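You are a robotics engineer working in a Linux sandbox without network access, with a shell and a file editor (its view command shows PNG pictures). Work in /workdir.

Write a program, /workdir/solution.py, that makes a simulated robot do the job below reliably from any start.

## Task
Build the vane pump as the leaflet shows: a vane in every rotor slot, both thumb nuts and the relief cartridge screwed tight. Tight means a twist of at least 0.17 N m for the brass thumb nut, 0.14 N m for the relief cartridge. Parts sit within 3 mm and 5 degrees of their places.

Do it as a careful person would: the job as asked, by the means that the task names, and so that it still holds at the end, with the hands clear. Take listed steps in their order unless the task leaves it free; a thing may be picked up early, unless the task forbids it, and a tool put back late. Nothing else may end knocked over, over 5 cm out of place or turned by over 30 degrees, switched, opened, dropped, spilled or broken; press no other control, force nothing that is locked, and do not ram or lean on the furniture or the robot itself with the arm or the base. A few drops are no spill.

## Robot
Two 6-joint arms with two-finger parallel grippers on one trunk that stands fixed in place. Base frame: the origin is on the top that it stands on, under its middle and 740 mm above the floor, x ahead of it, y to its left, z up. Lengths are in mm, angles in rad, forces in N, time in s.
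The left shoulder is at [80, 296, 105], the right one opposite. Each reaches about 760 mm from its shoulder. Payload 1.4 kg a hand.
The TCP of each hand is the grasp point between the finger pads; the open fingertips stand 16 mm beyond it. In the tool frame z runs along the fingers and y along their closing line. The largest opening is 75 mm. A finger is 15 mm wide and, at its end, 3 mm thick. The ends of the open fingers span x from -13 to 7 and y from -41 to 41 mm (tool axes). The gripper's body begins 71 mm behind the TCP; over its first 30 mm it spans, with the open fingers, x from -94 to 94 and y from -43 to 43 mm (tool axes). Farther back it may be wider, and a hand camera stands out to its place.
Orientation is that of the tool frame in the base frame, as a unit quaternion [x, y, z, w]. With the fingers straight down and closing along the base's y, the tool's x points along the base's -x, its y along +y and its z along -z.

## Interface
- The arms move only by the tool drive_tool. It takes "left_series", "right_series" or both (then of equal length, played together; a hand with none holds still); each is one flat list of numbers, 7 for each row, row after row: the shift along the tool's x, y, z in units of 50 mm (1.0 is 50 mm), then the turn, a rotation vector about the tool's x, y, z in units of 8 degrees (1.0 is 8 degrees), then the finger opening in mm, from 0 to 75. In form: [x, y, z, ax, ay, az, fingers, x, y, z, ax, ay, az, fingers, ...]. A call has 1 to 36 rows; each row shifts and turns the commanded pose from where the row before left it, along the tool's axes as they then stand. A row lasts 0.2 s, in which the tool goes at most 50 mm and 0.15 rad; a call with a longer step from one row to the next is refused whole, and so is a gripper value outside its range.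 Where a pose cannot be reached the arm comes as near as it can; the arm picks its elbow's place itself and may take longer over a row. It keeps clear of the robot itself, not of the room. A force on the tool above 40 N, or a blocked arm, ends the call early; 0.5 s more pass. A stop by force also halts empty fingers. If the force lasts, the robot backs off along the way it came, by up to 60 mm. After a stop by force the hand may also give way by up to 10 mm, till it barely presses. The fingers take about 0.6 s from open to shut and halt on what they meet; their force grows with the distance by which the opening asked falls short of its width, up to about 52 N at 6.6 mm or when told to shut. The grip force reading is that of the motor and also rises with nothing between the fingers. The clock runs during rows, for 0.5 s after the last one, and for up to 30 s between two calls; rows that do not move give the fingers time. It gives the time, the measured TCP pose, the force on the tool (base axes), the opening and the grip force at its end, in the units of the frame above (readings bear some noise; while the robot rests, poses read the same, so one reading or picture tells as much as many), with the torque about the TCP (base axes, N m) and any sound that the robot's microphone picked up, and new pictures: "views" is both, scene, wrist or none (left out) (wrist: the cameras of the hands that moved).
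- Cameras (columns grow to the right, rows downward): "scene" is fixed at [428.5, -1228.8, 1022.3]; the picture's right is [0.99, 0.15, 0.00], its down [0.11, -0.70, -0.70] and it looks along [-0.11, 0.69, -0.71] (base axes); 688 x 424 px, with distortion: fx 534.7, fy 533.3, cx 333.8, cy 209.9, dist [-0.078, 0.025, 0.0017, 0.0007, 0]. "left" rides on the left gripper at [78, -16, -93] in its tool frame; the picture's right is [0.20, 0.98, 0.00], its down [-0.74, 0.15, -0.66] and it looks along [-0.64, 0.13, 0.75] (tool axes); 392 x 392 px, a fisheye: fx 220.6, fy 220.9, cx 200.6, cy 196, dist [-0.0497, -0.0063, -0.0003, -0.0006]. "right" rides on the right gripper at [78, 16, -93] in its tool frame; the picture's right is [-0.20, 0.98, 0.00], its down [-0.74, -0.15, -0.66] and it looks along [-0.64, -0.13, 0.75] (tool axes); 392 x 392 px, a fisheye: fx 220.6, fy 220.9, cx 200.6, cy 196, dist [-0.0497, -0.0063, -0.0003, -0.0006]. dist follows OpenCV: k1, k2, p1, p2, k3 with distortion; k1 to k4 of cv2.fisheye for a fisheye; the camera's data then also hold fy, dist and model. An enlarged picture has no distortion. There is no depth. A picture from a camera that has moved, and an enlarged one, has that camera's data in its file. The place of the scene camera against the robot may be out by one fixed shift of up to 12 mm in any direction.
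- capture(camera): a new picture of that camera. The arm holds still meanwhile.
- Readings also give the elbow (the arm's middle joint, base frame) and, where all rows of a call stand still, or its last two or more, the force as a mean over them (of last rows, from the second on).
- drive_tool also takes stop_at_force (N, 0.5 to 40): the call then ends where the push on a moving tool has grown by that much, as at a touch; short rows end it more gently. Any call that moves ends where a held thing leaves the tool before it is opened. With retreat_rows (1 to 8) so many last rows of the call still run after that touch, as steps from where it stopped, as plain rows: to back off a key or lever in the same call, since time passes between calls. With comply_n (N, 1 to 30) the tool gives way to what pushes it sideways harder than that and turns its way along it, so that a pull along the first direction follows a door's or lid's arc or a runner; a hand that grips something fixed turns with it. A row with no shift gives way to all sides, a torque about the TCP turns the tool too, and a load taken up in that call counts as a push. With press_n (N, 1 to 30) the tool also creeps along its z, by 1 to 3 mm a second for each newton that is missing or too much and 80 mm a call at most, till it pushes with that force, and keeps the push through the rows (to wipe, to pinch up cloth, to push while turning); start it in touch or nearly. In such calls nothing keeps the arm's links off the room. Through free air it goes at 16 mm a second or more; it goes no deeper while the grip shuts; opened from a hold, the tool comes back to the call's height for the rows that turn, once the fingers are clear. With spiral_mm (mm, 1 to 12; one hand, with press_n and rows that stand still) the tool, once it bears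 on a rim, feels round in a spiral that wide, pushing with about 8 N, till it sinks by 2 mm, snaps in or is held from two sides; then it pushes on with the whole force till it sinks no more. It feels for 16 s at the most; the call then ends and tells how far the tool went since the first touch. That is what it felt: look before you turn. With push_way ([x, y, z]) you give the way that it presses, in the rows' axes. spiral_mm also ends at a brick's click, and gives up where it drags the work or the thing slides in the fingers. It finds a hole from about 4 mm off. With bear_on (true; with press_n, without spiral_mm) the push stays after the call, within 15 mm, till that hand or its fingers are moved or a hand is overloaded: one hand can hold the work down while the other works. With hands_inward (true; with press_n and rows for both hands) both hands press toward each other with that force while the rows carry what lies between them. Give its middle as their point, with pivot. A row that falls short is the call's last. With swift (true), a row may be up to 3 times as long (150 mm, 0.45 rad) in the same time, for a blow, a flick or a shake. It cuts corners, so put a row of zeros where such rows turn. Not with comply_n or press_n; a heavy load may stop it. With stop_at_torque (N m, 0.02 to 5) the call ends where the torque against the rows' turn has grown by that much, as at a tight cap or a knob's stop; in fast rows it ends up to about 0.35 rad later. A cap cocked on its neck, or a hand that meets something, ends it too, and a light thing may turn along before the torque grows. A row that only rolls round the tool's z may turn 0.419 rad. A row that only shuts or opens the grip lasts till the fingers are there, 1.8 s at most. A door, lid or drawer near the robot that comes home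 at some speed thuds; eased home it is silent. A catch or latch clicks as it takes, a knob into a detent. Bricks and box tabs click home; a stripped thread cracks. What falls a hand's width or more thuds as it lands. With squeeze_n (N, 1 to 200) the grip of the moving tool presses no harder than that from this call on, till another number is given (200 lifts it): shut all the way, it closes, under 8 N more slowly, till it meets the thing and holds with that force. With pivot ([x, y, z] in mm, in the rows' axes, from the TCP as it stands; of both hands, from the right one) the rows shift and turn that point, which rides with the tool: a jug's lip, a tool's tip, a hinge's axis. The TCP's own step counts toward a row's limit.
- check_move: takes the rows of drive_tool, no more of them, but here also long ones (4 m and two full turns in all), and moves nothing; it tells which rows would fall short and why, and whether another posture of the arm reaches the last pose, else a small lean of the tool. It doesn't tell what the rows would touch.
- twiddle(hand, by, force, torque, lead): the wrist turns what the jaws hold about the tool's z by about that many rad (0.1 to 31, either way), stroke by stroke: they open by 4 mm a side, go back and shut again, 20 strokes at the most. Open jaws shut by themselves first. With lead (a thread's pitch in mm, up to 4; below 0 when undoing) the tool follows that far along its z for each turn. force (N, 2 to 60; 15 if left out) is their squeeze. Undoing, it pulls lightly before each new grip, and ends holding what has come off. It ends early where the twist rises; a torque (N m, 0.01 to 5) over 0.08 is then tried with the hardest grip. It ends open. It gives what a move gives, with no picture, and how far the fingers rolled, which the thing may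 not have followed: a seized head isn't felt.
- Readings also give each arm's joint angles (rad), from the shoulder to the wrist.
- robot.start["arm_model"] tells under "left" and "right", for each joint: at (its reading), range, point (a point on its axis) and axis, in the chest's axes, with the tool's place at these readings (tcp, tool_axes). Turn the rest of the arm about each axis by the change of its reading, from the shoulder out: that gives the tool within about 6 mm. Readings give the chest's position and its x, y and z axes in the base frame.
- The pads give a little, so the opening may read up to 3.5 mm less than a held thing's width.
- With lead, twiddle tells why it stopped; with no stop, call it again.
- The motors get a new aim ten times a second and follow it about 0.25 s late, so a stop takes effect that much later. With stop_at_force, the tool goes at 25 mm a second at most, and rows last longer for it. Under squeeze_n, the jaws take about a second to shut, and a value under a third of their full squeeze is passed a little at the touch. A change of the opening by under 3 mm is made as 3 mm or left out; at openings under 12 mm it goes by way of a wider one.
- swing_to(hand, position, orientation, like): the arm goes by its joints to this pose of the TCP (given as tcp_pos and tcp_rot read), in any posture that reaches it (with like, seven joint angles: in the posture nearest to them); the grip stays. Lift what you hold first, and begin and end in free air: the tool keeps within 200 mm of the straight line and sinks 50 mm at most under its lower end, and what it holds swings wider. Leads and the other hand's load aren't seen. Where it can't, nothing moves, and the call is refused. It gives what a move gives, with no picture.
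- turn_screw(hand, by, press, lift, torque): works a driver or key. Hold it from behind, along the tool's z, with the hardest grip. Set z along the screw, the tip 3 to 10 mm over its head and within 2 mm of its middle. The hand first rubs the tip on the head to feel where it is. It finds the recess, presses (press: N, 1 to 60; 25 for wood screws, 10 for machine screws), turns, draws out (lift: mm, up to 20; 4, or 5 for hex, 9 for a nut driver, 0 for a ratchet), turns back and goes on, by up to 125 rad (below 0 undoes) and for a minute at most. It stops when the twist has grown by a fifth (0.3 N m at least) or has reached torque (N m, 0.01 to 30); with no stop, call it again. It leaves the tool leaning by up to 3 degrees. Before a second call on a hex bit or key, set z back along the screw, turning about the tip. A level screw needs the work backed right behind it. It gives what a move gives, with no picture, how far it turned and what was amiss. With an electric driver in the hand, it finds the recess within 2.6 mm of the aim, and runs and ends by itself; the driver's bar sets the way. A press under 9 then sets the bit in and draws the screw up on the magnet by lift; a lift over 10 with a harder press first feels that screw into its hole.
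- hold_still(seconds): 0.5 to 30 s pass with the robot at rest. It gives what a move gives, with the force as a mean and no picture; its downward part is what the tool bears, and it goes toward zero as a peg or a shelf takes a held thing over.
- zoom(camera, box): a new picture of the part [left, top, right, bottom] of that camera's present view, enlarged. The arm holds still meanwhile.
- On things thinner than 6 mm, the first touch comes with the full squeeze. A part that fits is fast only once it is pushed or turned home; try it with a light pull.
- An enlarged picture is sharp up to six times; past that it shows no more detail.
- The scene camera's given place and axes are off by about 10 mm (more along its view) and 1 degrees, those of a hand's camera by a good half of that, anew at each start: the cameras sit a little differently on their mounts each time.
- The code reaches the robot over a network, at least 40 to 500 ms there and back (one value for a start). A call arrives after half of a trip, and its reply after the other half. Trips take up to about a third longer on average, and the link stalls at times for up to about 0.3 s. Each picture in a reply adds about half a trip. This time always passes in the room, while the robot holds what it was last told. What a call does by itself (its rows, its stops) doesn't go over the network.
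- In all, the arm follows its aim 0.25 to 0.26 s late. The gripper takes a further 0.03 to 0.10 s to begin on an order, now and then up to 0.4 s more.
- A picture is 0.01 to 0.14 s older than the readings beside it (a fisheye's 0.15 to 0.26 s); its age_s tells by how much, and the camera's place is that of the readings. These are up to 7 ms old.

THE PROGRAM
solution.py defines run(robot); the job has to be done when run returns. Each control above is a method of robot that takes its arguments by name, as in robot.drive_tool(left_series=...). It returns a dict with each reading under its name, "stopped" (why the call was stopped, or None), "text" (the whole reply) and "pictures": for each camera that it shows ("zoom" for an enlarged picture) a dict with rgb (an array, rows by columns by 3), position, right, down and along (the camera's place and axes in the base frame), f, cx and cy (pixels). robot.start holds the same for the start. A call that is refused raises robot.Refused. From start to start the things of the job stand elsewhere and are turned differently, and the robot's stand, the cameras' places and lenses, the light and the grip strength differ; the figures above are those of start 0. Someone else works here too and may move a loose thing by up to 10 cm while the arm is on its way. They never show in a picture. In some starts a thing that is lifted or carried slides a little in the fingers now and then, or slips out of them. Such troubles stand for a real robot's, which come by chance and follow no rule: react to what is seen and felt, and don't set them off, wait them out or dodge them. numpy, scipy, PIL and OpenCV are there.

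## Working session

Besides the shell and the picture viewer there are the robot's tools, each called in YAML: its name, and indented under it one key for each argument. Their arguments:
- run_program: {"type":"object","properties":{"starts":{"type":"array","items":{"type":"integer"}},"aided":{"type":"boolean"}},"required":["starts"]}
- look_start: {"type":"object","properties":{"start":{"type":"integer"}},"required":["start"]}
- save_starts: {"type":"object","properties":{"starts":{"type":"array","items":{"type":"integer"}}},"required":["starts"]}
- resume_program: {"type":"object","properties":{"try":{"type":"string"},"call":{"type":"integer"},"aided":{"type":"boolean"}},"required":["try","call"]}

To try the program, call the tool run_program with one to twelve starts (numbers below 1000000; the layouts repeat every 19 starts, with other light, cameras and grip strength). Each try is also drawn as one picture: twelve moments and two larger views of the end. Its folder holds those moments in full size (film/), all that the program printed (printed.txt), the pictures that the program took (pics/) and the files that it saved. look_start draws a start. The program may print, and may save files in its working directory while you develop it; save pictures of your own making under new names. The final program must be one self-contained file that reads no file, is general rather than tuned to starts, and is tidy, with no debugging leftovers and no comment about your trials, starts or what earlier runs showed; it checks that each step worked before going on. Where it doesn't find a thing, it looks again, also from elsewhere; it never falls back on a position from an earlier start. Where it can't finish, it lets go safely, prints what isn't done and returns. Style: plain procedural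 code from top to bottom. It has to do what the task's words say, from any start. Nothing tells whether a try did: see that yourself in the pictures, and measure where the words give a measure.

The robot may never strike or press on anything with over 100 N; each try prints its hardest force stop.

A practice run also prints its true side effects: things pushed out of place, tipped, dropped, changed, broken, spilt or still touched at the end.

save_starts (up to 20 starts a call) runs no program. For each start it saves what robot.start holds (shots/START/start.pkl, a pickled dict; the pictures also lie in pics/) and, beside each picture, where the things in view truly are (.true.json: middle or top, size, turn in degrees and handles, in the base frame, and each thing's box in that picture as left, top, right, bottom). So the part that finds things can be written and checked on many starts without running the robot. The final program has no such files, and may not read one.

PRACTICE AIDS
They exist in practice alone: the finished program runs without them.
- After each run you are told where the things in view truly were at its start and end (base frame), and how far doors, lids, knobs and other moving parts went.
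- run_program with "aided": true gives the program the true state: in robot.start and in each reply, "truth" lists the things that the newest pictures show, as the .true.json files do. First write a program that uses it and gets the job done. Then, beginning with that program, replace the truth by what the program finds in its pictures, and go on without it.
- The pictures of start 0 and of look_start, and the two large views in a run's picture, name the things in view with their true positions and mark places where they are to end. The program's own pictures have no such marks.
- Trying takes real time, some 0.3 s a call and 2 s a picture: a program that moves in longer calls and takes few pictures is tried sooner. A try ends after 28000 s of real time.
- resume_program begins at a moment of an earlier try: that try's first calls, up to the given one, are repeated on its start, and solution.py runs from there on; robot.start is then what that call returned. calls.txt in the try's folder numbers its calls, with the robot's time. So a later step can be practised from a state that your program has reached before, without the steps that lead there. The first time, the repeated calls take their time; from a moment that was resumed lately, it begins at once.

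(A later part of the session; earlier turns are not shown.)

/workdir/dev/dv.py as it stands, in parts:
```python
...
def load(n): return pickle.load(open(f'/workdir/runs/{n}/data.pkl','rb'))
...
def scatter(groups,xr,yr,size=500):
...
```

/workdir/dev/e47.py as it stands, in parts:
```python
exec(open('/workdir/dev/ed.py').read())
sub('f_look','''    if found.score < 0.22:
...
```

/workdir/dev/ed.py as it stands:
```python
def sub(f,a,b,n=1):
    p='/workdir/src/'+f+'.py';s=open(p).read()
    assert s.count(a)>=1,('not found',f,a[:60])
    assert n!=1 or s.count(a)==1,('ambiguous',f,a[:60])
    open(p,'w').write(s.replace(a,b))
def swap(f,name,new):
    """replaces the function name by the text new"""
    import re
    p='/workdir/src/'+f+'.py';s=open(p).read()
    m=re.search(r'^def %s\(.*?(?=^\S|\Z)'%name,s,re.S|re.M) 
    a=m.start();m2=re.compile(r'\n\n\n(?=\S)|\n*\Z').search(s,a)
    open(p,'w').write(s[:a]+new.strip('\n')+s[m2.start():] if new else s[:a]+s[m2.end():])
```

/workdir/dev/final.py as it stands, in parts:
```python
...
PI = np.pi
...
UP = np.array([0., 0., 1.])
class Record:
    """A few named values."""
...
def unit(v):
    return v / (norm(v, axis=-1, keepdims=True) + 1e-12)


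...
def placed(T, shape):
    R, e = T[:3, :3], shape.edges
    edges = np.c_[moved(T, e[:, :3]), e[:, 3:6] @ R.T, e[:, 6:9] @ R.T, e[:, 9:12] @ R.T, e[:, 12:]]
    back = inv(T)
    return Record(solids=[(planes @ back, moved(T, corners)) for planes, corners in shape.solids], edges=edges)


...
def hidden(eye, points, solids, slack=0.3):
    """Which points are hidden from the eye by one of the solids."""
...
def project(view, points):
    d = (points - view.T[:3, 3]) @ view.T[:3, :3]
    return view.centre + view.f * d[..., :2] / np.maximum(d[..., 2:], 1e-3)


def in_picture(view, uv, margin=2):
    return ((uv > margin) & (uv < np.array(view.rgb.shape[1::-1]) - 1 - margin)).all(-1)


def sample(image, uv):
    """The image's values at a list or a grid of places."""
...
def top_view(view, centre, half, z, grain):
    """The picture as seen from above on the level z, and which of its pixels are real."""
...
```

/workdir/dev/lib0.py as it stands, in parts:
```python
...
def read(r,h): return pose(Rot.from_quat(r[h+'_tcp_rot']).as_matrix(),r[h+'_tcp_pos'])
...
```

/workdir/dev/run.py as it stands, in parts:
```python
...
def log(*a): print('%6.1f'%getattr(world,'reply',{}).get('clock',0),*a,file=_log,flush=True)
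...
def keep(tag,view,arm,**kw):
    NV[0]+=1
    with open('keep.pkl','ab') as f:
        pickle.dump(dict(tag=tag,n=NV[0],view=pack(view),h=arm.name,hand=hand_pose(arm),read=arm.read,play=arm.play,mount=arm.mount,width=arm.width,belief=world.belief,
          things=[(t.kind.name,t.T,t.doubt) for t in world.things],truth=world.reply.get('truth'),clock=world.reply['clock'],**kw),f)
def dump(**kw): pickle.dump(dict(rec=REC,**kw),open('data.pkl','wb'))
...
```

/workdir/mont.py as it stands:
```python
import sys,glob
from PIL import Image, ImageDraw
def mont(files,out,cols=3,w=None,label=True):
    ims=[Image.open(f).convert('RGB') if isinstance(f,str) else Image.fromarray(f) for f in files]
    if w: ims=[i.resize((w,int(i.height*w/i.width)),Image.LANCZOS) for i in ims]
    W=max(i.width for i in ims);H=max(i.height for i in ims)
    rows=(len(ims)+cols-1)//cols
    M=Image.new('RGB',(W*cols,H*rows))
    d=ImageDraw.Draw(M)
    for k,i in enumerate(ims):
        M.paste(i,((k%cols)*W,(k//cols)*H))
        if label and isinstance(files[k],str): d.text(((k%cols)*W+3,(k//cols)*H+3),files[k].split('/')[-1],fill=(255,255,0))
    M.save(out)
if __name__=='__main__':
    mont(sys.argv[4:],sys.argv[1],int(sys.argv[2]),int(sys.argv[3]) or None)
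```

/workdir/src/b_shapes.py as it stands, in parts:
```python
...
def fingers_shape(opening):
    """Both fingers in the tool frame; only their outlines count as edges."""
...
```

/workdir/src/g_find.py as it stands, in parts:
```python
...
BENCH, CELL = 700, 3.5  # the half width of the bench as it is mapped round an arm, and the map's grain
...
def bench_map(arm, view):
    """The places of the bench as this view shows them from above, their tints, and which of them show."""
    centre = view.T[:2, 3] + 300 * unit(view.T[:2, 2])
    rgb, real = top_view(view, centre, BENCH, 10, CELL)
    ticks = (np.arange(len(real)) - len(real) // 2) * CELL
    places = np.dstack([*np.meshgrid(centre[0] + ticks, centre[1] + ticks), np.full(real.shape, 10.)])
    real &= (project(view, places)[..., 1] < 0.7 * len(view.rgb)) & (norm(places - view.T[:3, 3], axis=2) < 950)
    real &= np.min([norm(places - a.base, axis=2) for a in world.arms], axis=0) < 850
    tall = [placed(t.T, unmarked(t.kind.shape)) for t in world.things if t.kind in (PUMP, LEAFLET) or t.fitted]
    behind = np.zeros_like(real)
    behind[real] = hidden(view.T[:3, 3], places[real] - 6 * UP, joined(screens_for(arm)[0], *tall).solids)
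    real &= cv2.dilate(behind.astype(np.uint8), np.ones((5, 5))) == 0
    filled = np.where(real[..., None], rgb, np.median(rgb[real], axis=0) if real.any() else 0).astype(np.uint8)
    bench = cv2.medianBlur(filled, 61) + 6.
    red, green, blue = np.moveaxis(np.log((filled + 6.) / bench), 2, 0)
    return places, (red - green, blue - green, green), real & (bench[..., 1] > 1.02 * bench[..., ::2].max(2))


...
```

View /workdir/v/m12.png

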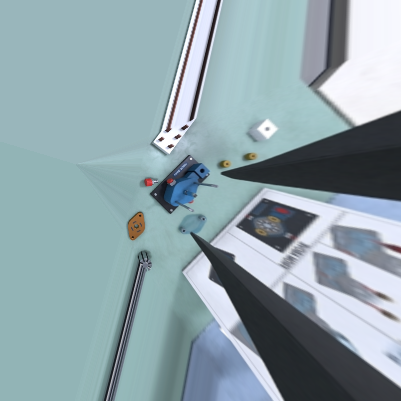

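```bash
cd /workdir; cat > dev/t57.py <<'E'
exec(open('/workdir/dev/dv.py').read())
# bench colour at the true places of things, in the wide views of every run
import os
def start_things(n):
    out={}
    for f in glob.glob(f'/workdir/shots/{n%19}/pics/*.true.json'):
        for t in json.load(open(f))['things']: out[(t['name'],tuple(t.get('centre',t.get('top',[]))))]=t
    return list(out.values())
rows=[];views=[]
for d in sorted(glob.glob('runs/0*_start*')):
    run=os.path.basename(d)
    if not os.path.exists(d+'/keep.pkl') or int(run[:3])<20: continue
    try: n=int(run.split('start')[1].split('_')[0])
    except: continue
    P=np.array([t['centre'][:2]+[5] for t in start_things(n) if 'centre' in t and any(s in t['name'] for s in ('plate','nut','rotor','ring','cover','cartridge'))])
    with open(d+'/keep.pkl','rb') as f:
        for _ in range(70):
            try: k=pickle.load(f)
            except Exception: break
            if k['tag'] not in('wide','first'): continue
            v=k['view'];view=Record(rgb=cv2.imdecode(v['rgb'],1),T=v['T'],f=v['f'],centre=v['centre'],edges=None)
            if view.f>300: continue
            views.append((run,k['h'],k['n'],k['tag'],v,k['things'],k['hand'],k['width']))
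            for p in P:
                a=np.arange(60)*PI/30
                uv=project(view,p+np.r_[[r*np.c_[np.cos(a),np.sin(a),0*a] for r in (50,70,90)]].reshape(-1,3))
                ok=in_picture(view,uv)&(uv[:,1]<0.42*len(view.rgb))
                if ok.sum()<120: continue
                c=np.median(sample(view.rgb,uv[ok]),axis=0)+6
                rows.append((run,k['h'],np.log(c[0]/c[1]),np.log(c[2]/c[1]),c[1]))
pickle.dump(views,open('dev/wide_views.pkl','wb'))
import collections
G=collections.defaultdict(list)
for r in rows: G[r[:2]].append(r[2:])
M=np.array([np.median(g,axis=0) for g in G.values() if len(g)>=3])
print(len(G),len(M),len(views))
for nm,x in (('r/g',M[:,0]),('b/g',M[:,1]),('mean',M[:,:2].mean(1))): print(nm,np.percentile(x,[0,2,10,50,90,98,100]).round(3).tolist())
D=np.vstack([np.array(g)-np.median(g,axis=0) for g in G.values() if len(g)>=5])
for i in (0,1): print('within',np.percentile(D[:,i],[0,1,5,50,95,99,100]).round(3).tolist())
from PIL import Image
A=np.array([r[2:] for r in rows])
Image.fromarray(scatter([(A[:,0],A[:,1],(200,200,255)),(M[:,0],M[:,1],(255,0,0))],(-.4,.1),(-.3,.2),700)).save('v/a.png')
E
python dev/t57.py
```

```text
205 136 995
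r/g [-0.216, -0.208, -0.202, -0.155, -0.112, -0.049, 0.021]
b/g [-0.208, -0.189, -0.161, -0.114, -0.058, -0.027, 0.011]
mean [-0.172, -0.163, -0.152, -0.133, -0.114, -0.097, -0.072]
within [-0.038, -0.029, -0.017, 0.0, 0.031, 0.144, 0.237]
within [-0.086, -0.025, -0.015, 0.0, 0.022, 0.076, 0.146]
```

View /workdir/v/a.png

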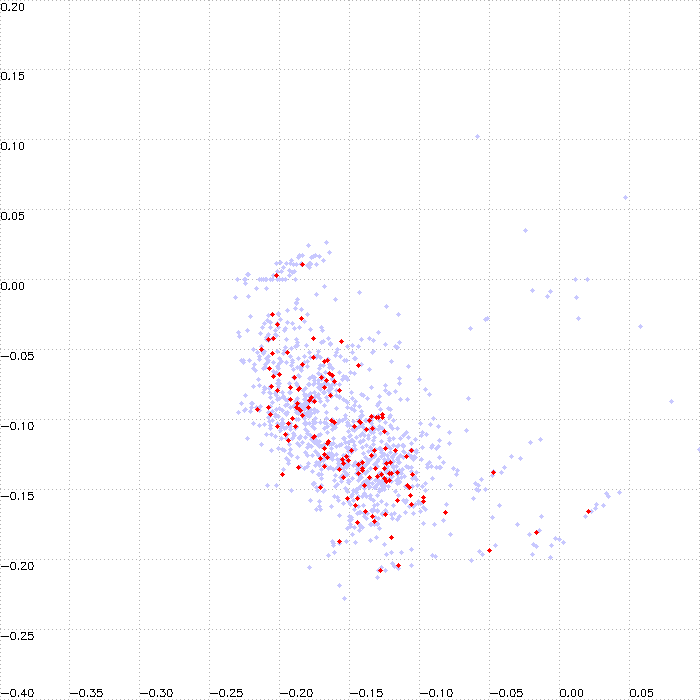

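```bash
cd /workdir; cat > dev/t58.py <<'E'
exec(open('/workdir/dev/dv.py').read())
from PIL import Image
V_=pickle.load(open('dev/wide_views.pkl','rb'))
import random;random.seed(3)
pick=[v for v in V_ if v[0] in('045_start169','043_start154','045_start181','040_start0','043_start155','045_start168')]
pick=random.sample(pick,20);ims=[]
for run,h,n,tag,v,th,hand,w in pick:
    view=Record(rgb=cv2.imdecode(v['rgb'],1),T=v['T'],f=v['f'],centre=v['centre'],edges=None)
    centre = view.T[:2, 3] + 300 * unit(view.T[:2, 2])
    rgb, real = top_view(view, centre, BENCH, 10, CELL)
    ticks = (np.arange(len(real)) - len(real) // 2) * CELL
    places = np.dstack([*np.meshgrid(centre[0] + ticks, centre[1] + ticks), np.full(real.shape, 10.)])
    real &= (project(view, places)[..., 1] < 0.7 * len(view.rgb)) & (norm(places - view.T[:3, 3], axis=2) < 950)
    behind = np.zeros_like(real)
    behind[real] = hidden(view.T[:3, 3], places[real] - 6 * UP, placed(hand,fingers_shape(w)).solids)
    real &= cv2.dilate(behind.astype(np.uint8), np.ones((5, 5))) == 0
    filled = np.where(real[..., None], rgb, np.median(rgb[real], axis=0) if real.any() else 0).astype(np.uint8)
    bench = cv2.medianBlur(filled, 61) + 6.
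    new=real&(bench[...,1]**2>1.08*bench[...,0]*bench[...,2]);old=real&(bench[..., 1] > 1.02 * bench[..., ::2].max(2))
    im=rgb*real[...,None]
    for m,c in((old,(255,255,0)),(new,(255,0,0))): im[cv2.morphologyEx(m.astype(np.uint8),cv2.MORPH_GRADIENT,np.ones((2,2)))>0]=c
    im=np.ascontiguousarray(im);cv2.putText(im,f'{run} {h} {n}',(3,14),0,.5,(255,255,255),1);ims.append(im)
Image.fromarray(np.vstack([np.hstack(ims[i:i+5]) for i in range(0,20,5)])).save('v/a.png')
E
python dev/t58.py; grep -n "STEP\|TROUBLE" runs/045_start168/log.txt
```

```text
2:   0.0 STEP 0 ready_arms []
4:  17.2 STEP 1 look_round []
68: 202.9 STEP 2 stack ['port plate', 44.0]
89: 255.8 STEP 3 stack ['rotor', 52.0]
111: 322.0 STEP 4 stack ['cam ring', 52.0]
134: 396.3 STEP 5 fit_vane [1]
160: 457.6 STEP 6 fit_vane [2]
180: 497.5 STEP 7 fit_vane [3]
202: 543.6 TROUBLE the vane is not on its seat
257: 636.7 TROUBLE the vane does not go into its place
330: 750.8 TROUBLE the vane does not go into its place
402: 865.9 TROUBLE the vane does not go into its place
465: 970.9 TROUBLE the vane does not go into its place
540:1089.1 TROUBLE the vane does not go into its place
619:1222.8 TROUBLE the vane does not go into its place
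622:1222.8 STEP 8 withdraw []
```

View /workdir/v/a.png

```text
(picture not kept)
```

```bash
cd /workdir; cat src/i_job.py
```

```text
# ---------------------------------------------------------------- fetching parts

PRESS = 40.  # the soft arm presses with a few newtons when it is sent so far below what it touches


def loose(kind):
    return [thing for thing in things_of(kind) if not thing.fitted]


def make_way(arm):
    """Parks the other arm, and lets this one learn its errors if it hasn't yet."""
    park(other_arm(arm))
    if arm.doubt > 10:
        calibrate_arm(arm)


def look_for(kind):
    """The loose things of this kind.

    While none is known, it looks where one was lost, then all round, and then closely round that place and the trunk.
    """
    lost = [world.last_seen[kind.name]] if kind.name in world.last_seen else []
    nooks = [np.r_[spot, 0] for x, y, _ in lost for spot in circle(110, 6, x, y)]
    nooks += [np.array([x, y, 0.]) for x, y in ((20, 130), (140, 0), (20, -130))]
    looks = [*product(arms_by_nearness(lost[0]) if lost else (), lost), (world.main, None), (world.helper, None)]
    for arm, spot in looks + [(arms_by_nearness(spot)[0], spot) for spot in nooks]:
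        if loose(kind):
            break
        make_way(arm)
        if spot is None:
            survey(arm, [kind])
        elif go_to_view(arm, spot, 330):
            spot_things(arm)
    if not loose(kind):
        raise Trouble('the %s is nowhere to be seen' % kind.name)
    return loose(kind)


def approach(arm, thing):
    """Makes sure where the thing and its neighbours are before the hand comes near. Tells whether it could."""
    if thing.seen_by is arm and thing.doubt < 4:
        return True
    make_way(arm)
    if not go_to_view(arm, thing.T[:3, 3], 230):
        return False
    if not sight_thing(arm, thing, 25 + thing.doubt, 0.2):
        if norm((hand_pose(arm) @ arm.mount - thing.T)[:3, 3]) > 370:
            return False
        lose(thing)
        raise Trouble('the %s is not where it was' % thing.kind.name)
    for other in world.things[2:]:
        if other.doubt > 4 and other.holder is None and norm((other.T - thing.T)[:2, 3]) < 90 + other.kind.radius:
            sight_thing(arm, other, 15 + other.doubt, 0.2)
    return True


def onward_grasps(thing, holder, seats):
    """The grasps by which the main arm can bring the thing onto one of the holder's seats."""
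    seats, grasps = [holder.T @ S for S in seats], grasps_of(thing.kind, thing.kind.tilts)
    return [put for grasp in grasps
            for put in islice(puts(world.main, thing, seats, thing.kind.entry + 12, [grasp]), 1)]


def plan_relay(mover, thing, onward, makeshift):
    """How the mover is to take the thing and set it down, so that the main arm can use one of the grasps onward."""
    grasps = list(islice(takes(mover, thing, thing.T, grasps_of(thing.kind, TILTS, makeshift)), 8))
    plans = []
    for seats in free_seats(world.main, thing) if grasps else ():
        for put in islice(puts(mover, thing, seats, 30, grasps, 8), 24):
            for take in islice(takes(world.main, thing, put.seat, onward), 1):
                plans.append(Record(price=put.price + take.price + 0.6 * (mover is world.helper), mover=mover, put=put))
        if len(plans) > 20:
            break
    return min(plans, key=lambda plan: plan.price, default=None)


def fingertips_on(arm, thing, lean, roll):
    """The tool's pose for the shut fingertips to touch the middle of the thing's top."""
    top = thing.T[:3, 3] + corners_of(thing.kind.shape)[:, 2].max() * UP
    return shift(*top) @ rot_z(bearing_of(arm, top)) @ rot_y(-lean) @ rot_z(roll) @ DOWN @ shift(0, 0, -16)


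def free_pulls(arm, thing, room):
    """Yields the shifts that slide the thing toward the arm and past all else, the straightest first."""
    body = np.pad(moved(thing.T, bulk_points(thing.kind)), ((0, 0), (0, 1)))
    for turn in np.array([0, 20, -20, 40, -40, 60, -60, 75, -75]) * DEG:
        way = -90 * rot_z(bearing_of(arm, thing.T[:3, 3]) + turn)[:, 0]
        free = [solid_gaps(body + share * way, room)[1:].min() for share in np.linspace(0, 1, 9)]
        if min(free) > min(free[0] - 1, 12):
            yield shift(*way[:3])


def drag(arm, thing):
    """Draws a thing that is too far to grip toward the arm, by pressing on its top. Tells whether it could try."""
    room = room_for(arm, 0, [thing], 0)
    leans, rolls = np.arange(0.5, 1.25, 0.05), (0, 1.2, -1.2, 1.57, -1.57)
    for pull, lean, roll in product(free_pulls(arm, thing, room), leans, rolls):
        T = fingertips_on(arm, thing, lean, roll)
        postures = [joints_for(arm, U @ T) for U in (shift(0, 0, 45), np.eye(4), pull)]
        if all(slack(arm, q) > 0.15 and gaps(arm, q, room).min() > 4 for q in postures):
            break
    else:
        return False
    note('drag', pull[:2, 3], lean, roll, postures[1])
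    make_way(arm)
    anchor(arm)
    travel(arm, postures[0], 0)
    sight_below(arm, thing)
    T = fingertips_on(arm, thing, lean, roll)
    line(arm, shift(0, 0, 8) @ T, 8)
    line(arm, shift(0, 0, -PRESS) @ T, 4, start=shift(0, 0, 8) @ T)
    note('pressed', twist(inv(T) @ hand_pose(arm)), world.reply[arm.name + '_contact_force'])
    line(arm, pull @ shift(0, 0, -PRESS) @ T, 5, start=shift(0, 0, -PRESS) @ T)
    note('dragged', twist(inv(pull @ T) @ hand_pose(arm)), world.reply[arm.name + '_contact_force'])
    line(arm, pull @ shift(0, 0, 45) @ T, 8, start=pull @ shift(0, 0, -PRESS) @ T)
    thing.T, thing.doubt = blend(thing.T, pull @ thing.T, 0.6), 25.
    return True


def relay(thing, onward):
    """Has one of the arms move the thing to where the main arm can take it by one of the grasps onward."""
    for makeshift in (False, True):
        for arm in world.arms:
            park(arm)
        plans = [plan_relay(mover, thing, onward, makeshift) for mover in world.arms]
        for mover in [plan.mover for plan in sorted(filter(None, plans), key=lambda plan: plan.price)]:
            approach(mover, thing.holder or thing)
            plan = plan_relay(mover, thing, onward, makeshift)
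            if plan:
                note('relay', thing.kind.name, mover.name, 'tilt', 180 - tilt_of(plan.put.G) / DEG, plan.put.width, joints_for(mover, thing.T @ plan.put.G), plan.put.seat[:3, 3])
                pick(mover, thing, plan.put)
                set_down(mover, plan.put.seat)
                return make_way(world.main)
    nearest = arms_by_nearness(thing.T[:3, 3])[0]
    if norm(thing.T[:3, 3] - nearest.base) > 560 and thing.holder is None and drag(nearest, thing):
        return
    if thing.seen_by is world.helper or not approach(world.helper, thing.holder or thing):
        raise Trouble('no arm can fetch the ' + thing.kind.name)


def fetch(thing, holder, seats):
    """Gets the thing into the main hand, by a grasp that serves for one of the holder's seats."""
    arm = world.main
    make_way(arm)
    onward = onward_grasps(thing, holder, seats)
    if not onward:
        raise Trouble('the hand cannot get at the place for the ' + thing.kind.name)
    for _ in range(4):
        if thing.seen_by is not world.helper or any(takes(arm, thing, thing.T, onward)):
            approach(arm, thing.holder or thing)
        for take in takes(arm, thing, thing.T, onward):
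            note('plan', thing.kind.name, 'tilt', 180 - tilt_of(take.G) / DEG, joints_for(arm, thing.T @ take.G), joints_for(arm, take.seat @ take.G))
            make_way(arm)
            return pick(arm, thing, take)
        relay(thing, onward)
    raise Trouble('the %s does not come within reach' % thing.kind.name)


def turn_over(thing):
    """Takes a thing that has fallen over, and sets it down so far tipped that it settles a quarter turn further."""
    tipped = lying(thing.kind, -75 * DEG, 0)
    seats = [levelled(seat, tipped.rest) for ways in islice(free_seats(world.main, thing), 6) for seat in ways]
    fetch(thing, Record(T=np.eye(4)), [seat @ tipped.turned for seat in seats])
    thing.kind, thing.in_hand = tipped, thing.in_hand @ inv(tipped.turned)
    put_back(world.main)


def see_how_it_lies(thing):
    for arm in arms_by_nearness(thing.T[:3, 3]):
        make_way(arm)
        if go_to_view(arm, thing.T[:3, 3], 230):
            kind, found = identify(arm, thing.kind.name, thing.T[:3, 3], thing)
            if found.score < 0.22:
                lose(thing)
                raise Trouble('the %s is not where it was' % kind.name)
            thing.kind, thing.T, thing.rest, thing.doubt = kind, levelled(found.T, kind.rest), kind.rest, 5.
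            return


def nearest_loose(kind):
    """The loose thing of this kind to be fitted next. If it has fallen over, it is set right first."""
    thing = min(look_for(kind), key=lambda thing: norm(thing.T[:3, 3] - world.main.base))
    for _ in range(5):
        if kind.name in world.last_seen and thing.rest is not None:
            see_how_it_lies(thing)
        if thing.kind not in UPSET:
            return thing
        turn_over(thing)
    raise Trouble('the %s does not stay the right way up' % kind.name)


# ---------------------------------------------------------------- fitting parts

def fitted(kind):
    return [thing for thing in things_of(kind) if thing.fitted]


def fitted_at(kind, S):
    return next((thing for thing in fitted(kind) if norm((thing.seat - S)[:2, 3]) < 5), None)


def vane_height(view, seat):
    """How far a vane stands out of its slot, judged by how long it looks."""
    x, _, z = moved(inv(seat), view.T[:3, 3]) - 24 * UP
    along = np.arange(-18, 18, 0.25)
    red = colours_at(view, seat, [(a, 0, 23.7) for a in along]) @ [1, -2, 1]
    beyond = along[red < 0.6 * np.median(red[abs(along) < 3])]
    return (beyond[beyond > 0].min(initial=18) - beyond[beyond < 0].max(initial=-18) - 11) * z / max(abs(x), 0.3 * z)


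def height_on_seat(thing):
    """Measures how high over its seat the thing sits. It is lost if it isn't there."""
    arm, kind = world.main, thing.kind
    seat = sight_seat(arm, thing.holder, thing.seat)
    view = look(arm, np.r_[points_of(thing, 4), points_of(thing, 4) + kind.entry * UP])
    if kind is VANE:
        found = Record(T=shift(0, 0, max(vane_height(view, seat), 0)) @ seat, score=vane_shows(view, seat, False))
    else:
        starts = [shift(0, 0, h) @ seat @ spin for h in np.arange(0, kind.entry + 2, 2.5) for spin in kind.spins]
        found = best_fit([(view, kind.shape, screens_for(arm, thing))], starts, (1.5, 0.7, 2, 0.02, 0.02, 0.03))
    note('seated ' + kind.name, arm, view, found, seat)
    if found.score < 0.28:
        lose(thing)
        raise Trouble('the %s is not on its seat' % kind.name)
    thing.T, thing.rest = found.T, None
    return (inv(seat) @ found.T)[2, 3]


def leave_on_seat():
    """Lets the held thing go and checks that it sits on its seat. If it sits too high, it counts as loose."""
    thing = world.main.held
    let_go(world.main, 22 + thing.kind.entry / 2)
    thing.kind, thing.seat = thing.kind.upright or thing.kind, thing.seat @ thing.kind.turned
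    height = height_on_seat(thing)
    if height > thing.kind.proud:
        thing.holder = None
        raise Trouble('the %s has stuck %.0f mm over its seat' % (thing.kind.name, height))
    thing.fitted = True


def fit_part(thing, holder, seats):
    """Fetches the thing and puts it on one of the holder's seats."""
    arm, kind = world.main, thing.kind
    seats = [S @ inv(kind.turned) for S in seats]
    fetch(thing, holder, seats)
    for aside in ASIDES:
        put = next(puts(arm, thing, [holder.T @ S for S in seats], kind.entry + 12, [present_grasp(arm)], -1), None)
        if put is None:
            raise Trouble('the %s cannot be fitted as it sits in the fingers' % kind.name)
        S = min(seats, key=lambda S: norm(holder.T @ S - put.seat))
        carry_over(arm, put.seat, kind.entry + 12)
        if insert(arm, holder, S, kind.entry, kind.drop, aside):
            return leave_on_seat()
        if kind is ROTOR:  # its square bore fits the shaft only at every second slot
            seats = [S @ rot_z(a) for a in (-PI / 4, PI / 4)]
    raise Trouble('the %s does not go into its place' % kind.name)


def stack(kind, height):
    """Puts a part on the pump at that height, over the studs or the shaft."""
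    if not fitted(kind):
        fit_part(look_for(kind)[0], world.pump, [shift(0, 0, height) @ rot_z(a) for a in np.arange(0, 6, kind.period)])


def loose_vanes():
    """The vanes that are still to be fitted."""
    if not loose(VANE):
        holder = look_for(HOLDER)[0]
        holder.doubt = max(holder.doubt, 5)
        for arm in (world.main, world.helper):
            if not loose(VANE) and approach(arm, holder):
                count_vanes(arm, holder)
    if not loose(VANE):
        raise Trouble('no more vanes are to be seen')
    return loose(VANE)


def fit_vane(number):
    """Puts a vane into one of the rotor's empty slots, so that the others stay easy to fill."""
    if len(fitted(VANE)) >= number:
        return
    rotor, vanes = fitted(ROTOR)[0], loose_vanes()
    vanes = [vane for vane in vanes if vane.rest is None] or vanes
    slots = [[S, S @ rot_z(PI)] for S in IN_SLOT if not fitted_at(VANE, S)]
    slots = [seats for seats in slots if vanes[0].rest is not None or norm((seats[0] - vanes[0].seat)[:2, 3]) < 5]
    make_way(world.main)
    onward = [onward_grasps(vanes[0], rotor, seats) for seats in slots]
    best = [[next(takes(world.main, vane, vane.T, grasps), None) for grasps in onward] for vane in vanes]
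    prices = np.array([[take.price if take else 99 for take in row] for row in best])
    i, j = min(zip(*linear_sum_assignment(prices)), key=lambda pair: prices[pair])
    fit_part(vanes[i], rotor, slots[j])
```

```bash
cd /workdir; python - <<'E'
exec(open('/workdir/dev/ed.py').read())
sub('g_find',"""    return places, (red - green, blue - green, green), real & (bench[..., 1] > 1.02 * bench[..., ::2].max(2))""",
"""    on_mat = bench[..., 1] ** 2 > 1.08 * bench[..., 0] * bench[..., 2]  # green, in warm and in cold light
    return places, (red - green, blue - green, green), real & on_mat""")
E
sed -n 134,262p runs/045_start168/log.txt | cut -c1-200
```

```text
 396.3 STEP 5 fit_vane [1]
 403.6 #99 vane holder l f349 score 0.55 len 1745 [-0.69 -1.49  1.53 -0.38  0.5  -0.59]
 406.2 #100 vane holder l f401 score 0.54 len 2040 [-0.15  0.57  0.07  0.18 -0.02  0.04]
 410.9 #101 vane holder l f415 score 0.55 len 2952 [-1.56 -1.4   0.73 -0.32 -0.03 -0.42]
 410.9 plan vane tilt 0.0 [-1.13  0.37  1.71  1.05 -0.    0.45] [-0.43  0.39  1.5   1.26 -0.   -1.15]
 422.9 #102 vane holder l f720 score 0.52 len 2913 [ 0.24 -0.46  0.4   0.33  0.2   0.27]
 426.2 #103 vane holder l f594 score 0.49 len 2835 [-0.35 -0.3  -0.69 -0.09 -0.12  0.17]
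 432.9 picked vane [ 0.72 -0.55  0.45 -0.    0.01  0.  ] width 2.9 52.2
 435.8 #104 held vane l f1462 score 0.53 len 922 [ 0.78  0.26  0.87  0.49  0.21 -0.17]
 440.6 #105 held vane l f1462 score 0.44 len 923 [ 0.03 -0.    0.01 -0.03 -0.04  0.04]
 440.6 #106 rotor l f1173 score 0.64 len 3361 [ 0.19  0.36  1.16  0.05 -0.05  0.38]
 443.5 lined miss 0.9 [ 0.08 -0.09 26.46 -0.01  0.01 -0.02] moved 19.0
 443.5 #107 held vane l f1462 score 0.47 len 923 [0.03 0.   0.02 0.04 0.   0.03]
 443.5 #108 rotor l f1142 score 0.63 len 3069 [ 0.06 -0.35 -0.57 -0.09  0.04 -0.04]
 445.3 lined miss 0.6 [ 0.18 -0.03 27.61 -0.01  0.01 -0.  ] moved 2.1
 445.3 #109 held vane l f1462 score 0.46 len 924 [ 0.02  0.    0.03 -0.    0.    0.04]
 445.3 #110 rotor l f1148 score 0.64 len 3166 [ 0.66 -0.19  0.52 -0.02 -0.08 -0.28]
 449.2 lined miss 0.8 [-0.45 -0.21 26.99 -0.01  0.01 -0.01] moved 2.1
 449.2 #111 held vane l f1462 score 0.45 len 924 [ 0.02 -0.    0.01  0.01 -0.    0.04]
 449.2 #112 rotor l f1142 score 0.63 len 3221 [ 0.13  0.8  -0.18  0.19 -0.12  0.32]
 451.1 lined miss 0.5 [-0.27 -0.2  27.66 -0.01  0.01 -0.  ] moved 2.4
 452.5 dipped [-0.11  0.23 20.06  0.01  0.   -0.  ] entry 24.0 [-1.8, 0.4, 0.3]
 453.9 lowered [ 0.37  0.44 15.2   0.03 -0.01  0.  ] [-2.9, 0.7, 0.2]
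 457.6 #113 rotor l f1223 score 0.65 len 3894 [-1.01  0.64 -0.32 -0.06  0.08  0.52]
 457.6 #114 seated vane l f1462 score 1.00 len 0 [ 0.    0.    0.52  0.   -0.   -0.  ]
 457.6 CHECKPOINT s6 call 328
 457.6 STEP 6 fit_vane [2]
 457.6 plan vane tilt 0.0 [-1.07  0.18  1.95  1.   -0.01  0.39] [-0.28  0.39  1.49  1.26  0.    1.07]
 467.8 #115 vane holder l f727 score 0.53 len 3471 [ 0.59 -0.2  -0.06 -0.3  -0.04 -0.2 ]
 471.2 #116 vane holder l f589 score 0.55 len 3342 [-0.57 -0.65 -0.24  0.05  0.03  0.18]
 473.9 picked vane [ 0.61  0.18 -0.21  0.   -0.    0.  ] width 3.0 52.4
 476.8 #117 held vane l f1462 score 0.51 len 922 [ 0.77  0.11  1.09 -0.26  0.06 -0.1 ]
 482.2 #118 held vane l f1462 score 0.42 len 923 [ 0.04  0.04  0.03  0.12 -0.02 -0.03]
 482.2 #119 rotor l f1214 score 0.65 len 3404 [ 0.09 -2.04  0.52 -0.03 -0.15 -0.41]
 488.3 lined miss 0.9 [ 0.06  0.16 26.53  0.01 -0.    0.01] moved 16.6
 488.3 #120 held vane l f1462 score 0.46 len 924 [ 0.02  0.04 -0.01  0.08 -0.05 -0.07]
 488.3 #121 rotor l f1160 score 0.66 len 2931 [ 0.52  1.87 -1.09 -0.02  0.19  0.32]
 490.1 lined miss 0.6 [-0.19  0.13 27.2   0.01  0.01  0.01] moved 3.0
 490.1 #122 held vane l f1462 score 0.46 len 923 [-0.01 -0.02  0.02 -0.01  0.03  0.01]
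 490.1 #123 rotor l f1165 score 0.64 len 3225 [-0.09  0.   -0.11 -0.02 -0.02  0.02]
 490.1 lined miss 0.7 [-0.26  0.19 27.32  0.01  0.01  0.01] moved 0.0
 492.5 dipped [-0.47  0.56 19.61 -0.01  0.    0.01] entry 24.0 [-1.4, 0.1, -0.2]
 493.9 lowered [-0.51  0.64 13.89 -0.03 -0.01  0.01] [-2.8, 0.9, -0.3]
 497.5 #124 rotor l f1235 score 0.63 len 3934 [-0.65  0.79  0.36  0.1   0.02 -0.13]
 497.5 #125 seated vane l f1462 score 1.00 len 0 [ 0.   -0.    0.52 -0.   -0.   -0.  ]
 497.5 CHECKPOINT s7 call 380
 497.5 STEP 7 fit_vane [3]
 497.5 plan vane tilt 0.0 [-0.94  0.14  2.01  0.99 -0.    0.27] [-0.43  0.3   1.62  1.23  0.   -1.93]
 507.3 #126 vane holder l f726 score 0.56 len 2799 [ 0.73  0.3  -0.56 -0.07  0.15  0.01]
 510.7 #127 vane holder l f588 score 0.54 len 2510 [-0.77 -0.89 -0.3   0.01 -0.03 -0.16]
 513.4 picked vane [-0.63 -0.01 -0.34 -0.   -0.01  0.  ] width 2.9 52.1
 516.2 #128 held vane l f1462 score 0.43 len 906 [ 1.82  0.11  1.65  0.07 -0.17 -0.04]
 522.3 #129 held vane l f1462 score 0.44 len 907 [ 0.04  0.04  0.03  0.12 -0.01 -0.04]
 522.3 #130 rotor l f1198 score 0.62 len 3401 [-0.03 -1.64  0.53  0.12  0.03  0.02]
 526.5 lined miss 0.6 [ 0.38 -0.05 27.22 -0.01 -0.   -0.  ] moved 20.0
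 526.5 #131 held vane l f1462 score 0.48 len 908 [ 0.04  0.01  0.02  0.04 -0.06 -0.04]
 526.5 #132 rotor l f1167 score 0.59 len 3208 [ 0.65  0.99 -0.19  0.09 -0.05  0.08]
 530.5 lined miss 0.6 [ 0.22  0.07 27.96 -0.01 -0.01  0.01] moved 2.7
 530.5 #133 held vane l f1462 score 0.50 len 909 [ 0.02  0.01  0.01  0.01 -0.02 -0.04]
 530.5 #134 rotor l f1169 score 0.60 len 3255 [ 0.69  0.26  0.87  0.04 -0.1  -0.19]
 533.4 lined miss 0.6 [ 0.1   0.05 26.99 -0.   -0.01 -0.  ] moved 2.9
 533.4 #135 held vane l f1462 score 0.50 len 908 [-0.01  0.    0.01 -0.    0.04 -0.03]
 533.4 #136 rotor l f1165 score 0.61 len 3027 [-0.72 -0.41 -0.79 -0.05  0.12  0.09]
 537.4 lined miss 1.1 [-0.29 -0.4  28.03 -0.01 -0.    0.01] moved 3.1
 538.8 dipped [-0.22 -0.14 19.34  0.02  0.    0.01] entry 24.0 [-2.7, 2.3, 0.4]
 540.2 lowered [-0.22 -0.17 15.55  0.03  0.01  0.01] [-2.3, 1.5, 0.5]
 543.6 #137 rotor l f1257 score 0.65 len 3899 [-2.21  0.96  0.45  0.11  0.23 -0.05]
 543.6 #138 seated vane l f1462 score 0.00 len 0 [ 0.  0.  0. -0. -0.  0.]
 543.6 TROUBLE the vane is not on its seat
 543.6     height_on_seat:2104 < leave_on_seat:2114 < fit_part:2133 < fit_vane:2171 < attempt:2375
 550.0 plan vane tilt 0.0 [-1.18  0.25  1.88  1.01 -0.    0.5 ] [-0.43  0.3   1.62  1.24  0.   -1.93]
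 559.3 #139 vane holder l f733 score 0.53 len 3401 [ 1.33  1.7   1.71  0.01 -0.4   0.18]
 562.8 #140 vane holder l f590 score 0.57 len 2695 [-2.05 -1.79 -0.37 -0.11  0.25 -0.13]
 567.5 picked vane [-0.69 -0.31  0.02 -0.   -0.    0.  ] width 3.0 52.3
 570.6 #141 held vane l f1462 score 0.52 len 858 [ 1.34  0.05  1.14 -0.05 -0.11  0.01]
 577.0 #142 held vane l f1462 score 0.38 len 901 [ 0.03  0.04  0.02  0.07 -0.05  0.01]
 577.0 #143 rotor l f1204 score 0.61 len 3556 [ 2.26 -1.1  -0.31 -0.   -0.24  0.22]
 579.2 lined miss 0.4 [ 0.19  0.21 27.44 -0.01 -0.    0.  ] moved 19.7
 579.2 #144 held vane l f1462 score 0.40 len 915 [0.02 0.01 0.02 0.03 0.   0.01]
 579.2 #145 rotor l f1175 score 0.61 len 3077 [-0.05 -0.42  0.07 -0.14  0.02 -0.3 ]
 582.1 lined miss 0.8 [ 0.39  0.19 26.88 -0.01 -0.   -0.01] moved 2.5
 582.1 #146 held vane l f1462 score 0.43 len 916 [ 0.02  0.01  0.    0.02 -0.04 -0.  ]
 582.1 #147 rotor l f1171 score 0.60 len 3049 [-0.62  0.09 -0.56 -0.02  0.08  0.21]
 585.1 lined miss 1.0 [-0.35 -0.28 27.68 -0.01 -0.    0.01] moved 3.5
 585.1 #148 held vane l f1462 score 0.42 len 916 [-0.02 -0.02  0.01 -0.04  0.05  0.02]
 585.1 #149 rotor l f1171 score 0.60 len 3268 [ 0.71  0.08  0.46  0.02 -0.14  0.01]
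 588.1 lined miss 0.9 [-0.34 -0.14 27.07 -0.01  0.    0.  ] moved 1.9
 589.5 dipped [-0.13 -0.74 24.27 -0.    0.    0.  ] entry 24.0 [-1.8, 0.1, 3.7]
 592.0 #150 held vane l f1462 score 0.33 len 915 [-0.    0.02 -0.    0.03 -0.   -0.01]
 592.0 #151 rotor l f1209 score 0.62 len 3443 [-0.51  0.03  0.13 -0.06 -0.04  0.06]
 596.2 lined miss 0.7 [ 0.29 -0.43 27.57 -0.01 -0.    0.  ] moved 26.0
 596.2 #152 held vane l f1462 score 0.42 len 916 [ 0.01  0.    0.    0.01 -0.01 -0.  ]
 596.2 #153 rotor l f1173 score 0.61 len 3196 [ 0.27  0.2  -0.26  0.06  0.04  0.08]
 596.2 lined miss 0.7 [-0.03 -0.37 27.83 -0.02 -0.    0.  ] moved 0.0
 598.8 dipped [ 0.28 -1.25 24.61 -0.01 -0.    0.  ] entry 24.0 [-2.8, 1.4, 1.3]
 601.2 #154 held vane l f1462 score 0.36 len 916 [ 0.01  0.01  0.01  0.02 -0.01 -0.02]
 601.2 #155 rotor l f1214 score 0.62 len 3322 [ 0.14  0.46  0.02  0.04  0.   -0.25]
 606.5 lined miss 0.5 [ 0.52 -0.38 27.14 -0.01  0.   -0.  ] moved 17.6
 606.5 #156 held vane l f1462 score 0.40 len 917 [ 0.04 -0.    0.02 -0.01 -0.06  0.01]
 606.5 #157 rotor l f1173 score 0.61 len 3014 [ 0.33 -0.57  0.44 -0.07  0.04  0.15]
 608.4 lined miss 1.0 [ 0.66 -0.27 26.65 -0.01  0.   -0.02] moved 1.5
 609.9 dipped [ 0.77 -0.57 23.96 -0.    0.   -0.02] entry 24.0 [-3.3, 2.2, 1.9]
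 612.3 #158 held vane l f1462 score 0.34 len 916 [-0.04  0.   -0.   -0.    0.06 -0.01]
 612.3 #159 rotor l f1207 score 0.62 len 3367 [-0.7  -0.05 -0.59 -0.01 -0.01  0.05]
 616.6 lined miss 0.9 [ 0.72  0.25 26.21 -0.01 -0.    0.01] moved 24.5
 616.6 #160 held vane l f1462 score 0.43 len 917 [ 0.04 -0.01 -0.03 -0.03 -0.09  0.04]
 616.6 #161 rotor l f1169 score 0.60 len 3042 [ 0.31 -0.15  0.05 -0.01  0.12 -0.23]
 616.6 lined miss 0.9 [ 0.6   0.65 26.16 -0.01 -0.01  0.01] moved 0.0
 619.0 dipped [ 1.18  0.25 24.53 -0.01 -0.01  0.01] entry 24.0 [-3.3, 0.1, 3.1]
 621.5 #162 held vane l f1462 score 0.36 len 916 [-0.04  0.    0.01  0.01  0.1  -0.01]
 621.5 #163 rotor l f1200 score 0.62 len 3443 [-0.19  0.45  0.01  0.12 -0.06  0.24]
 624.8 lined miss 0.7 [-0.41  0.28 26.89 -0.01  0.    0.01] moved 18.7
 624.8 #164 held vane l f1462 score 0.42 len 916 [ 0.03  0.03  0.04  0.06 -0.02 -0.05]
 624.8 #165 rotor l f1169 score 0.61 len 3168 [-0.08 -0.19  0.06 -0.06  0.09 -0.29]
 624.8 lined miss 0.7 [-0.25  0.47 26.89 -0.01 -0.    0.01] moved 0.0
 627.3 dipped [ 0.02 -0.21 24.43  0.    0.    0.01] entry 24.0 [-3.6, 1.1, 2.4]
 629.7 #166 held vane l f1462 score 0.33 len 916 [-0.01 -0.01  0.01 -0.03  0.02 -0.01]
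 629.7 #167 rotor l f1209 score 0.62 len 3453 [-0.13  0.12 -0.16  0.02 -0.08  0.26]
 633.0 lined miss 0.7 [-0.23 -0.69 27.2  -0.01  0.    0.01] moved 23.5
 633.0 #168 held vane l f1462 score 0.41 len 916 [-0.01 -0.   -0.   -0.01  0.02 -0.  ]
 633.0 #169 rotor l f1169 score 0.61 len 3243 [ 0.41  0.07  0.37 -0.06 -0.06 -0.05]
 633.0 lined miss 0.7 [-0.58 -0.48 26.83 -0.01  0.    0.01] moved 0.0
 635.5 dipped [-0.22 -1.48 24.33 -0.    0.    0.01] entry 24.0 [-3.2, 0.7, 2.9]
 636.7 TROUBLE the vane does not go into its place
 636.7     fit_part:2136 < fit_vane:2171 < attempt:2375
 645.3 #170 held vane l f1462 score 0.40 len 915 [-0.02 -0.01  0.01  0.03  0.04 -0.01]
 645.3 #171 vane holder l f319 score 0.55 len 2664 [ 1.81  2.25 -1.11  0.37 -0.28 -0.17]
 649.0 lined miss 0.5 [-1.45  0.41 11.54  0.01  0.02 -0.01] moved 34.1
 649.0 #172 held vane l f1462 score 0.43 len 916 [ 0.02  0.    0.02 -0.02 -0.04  0.  ]
```

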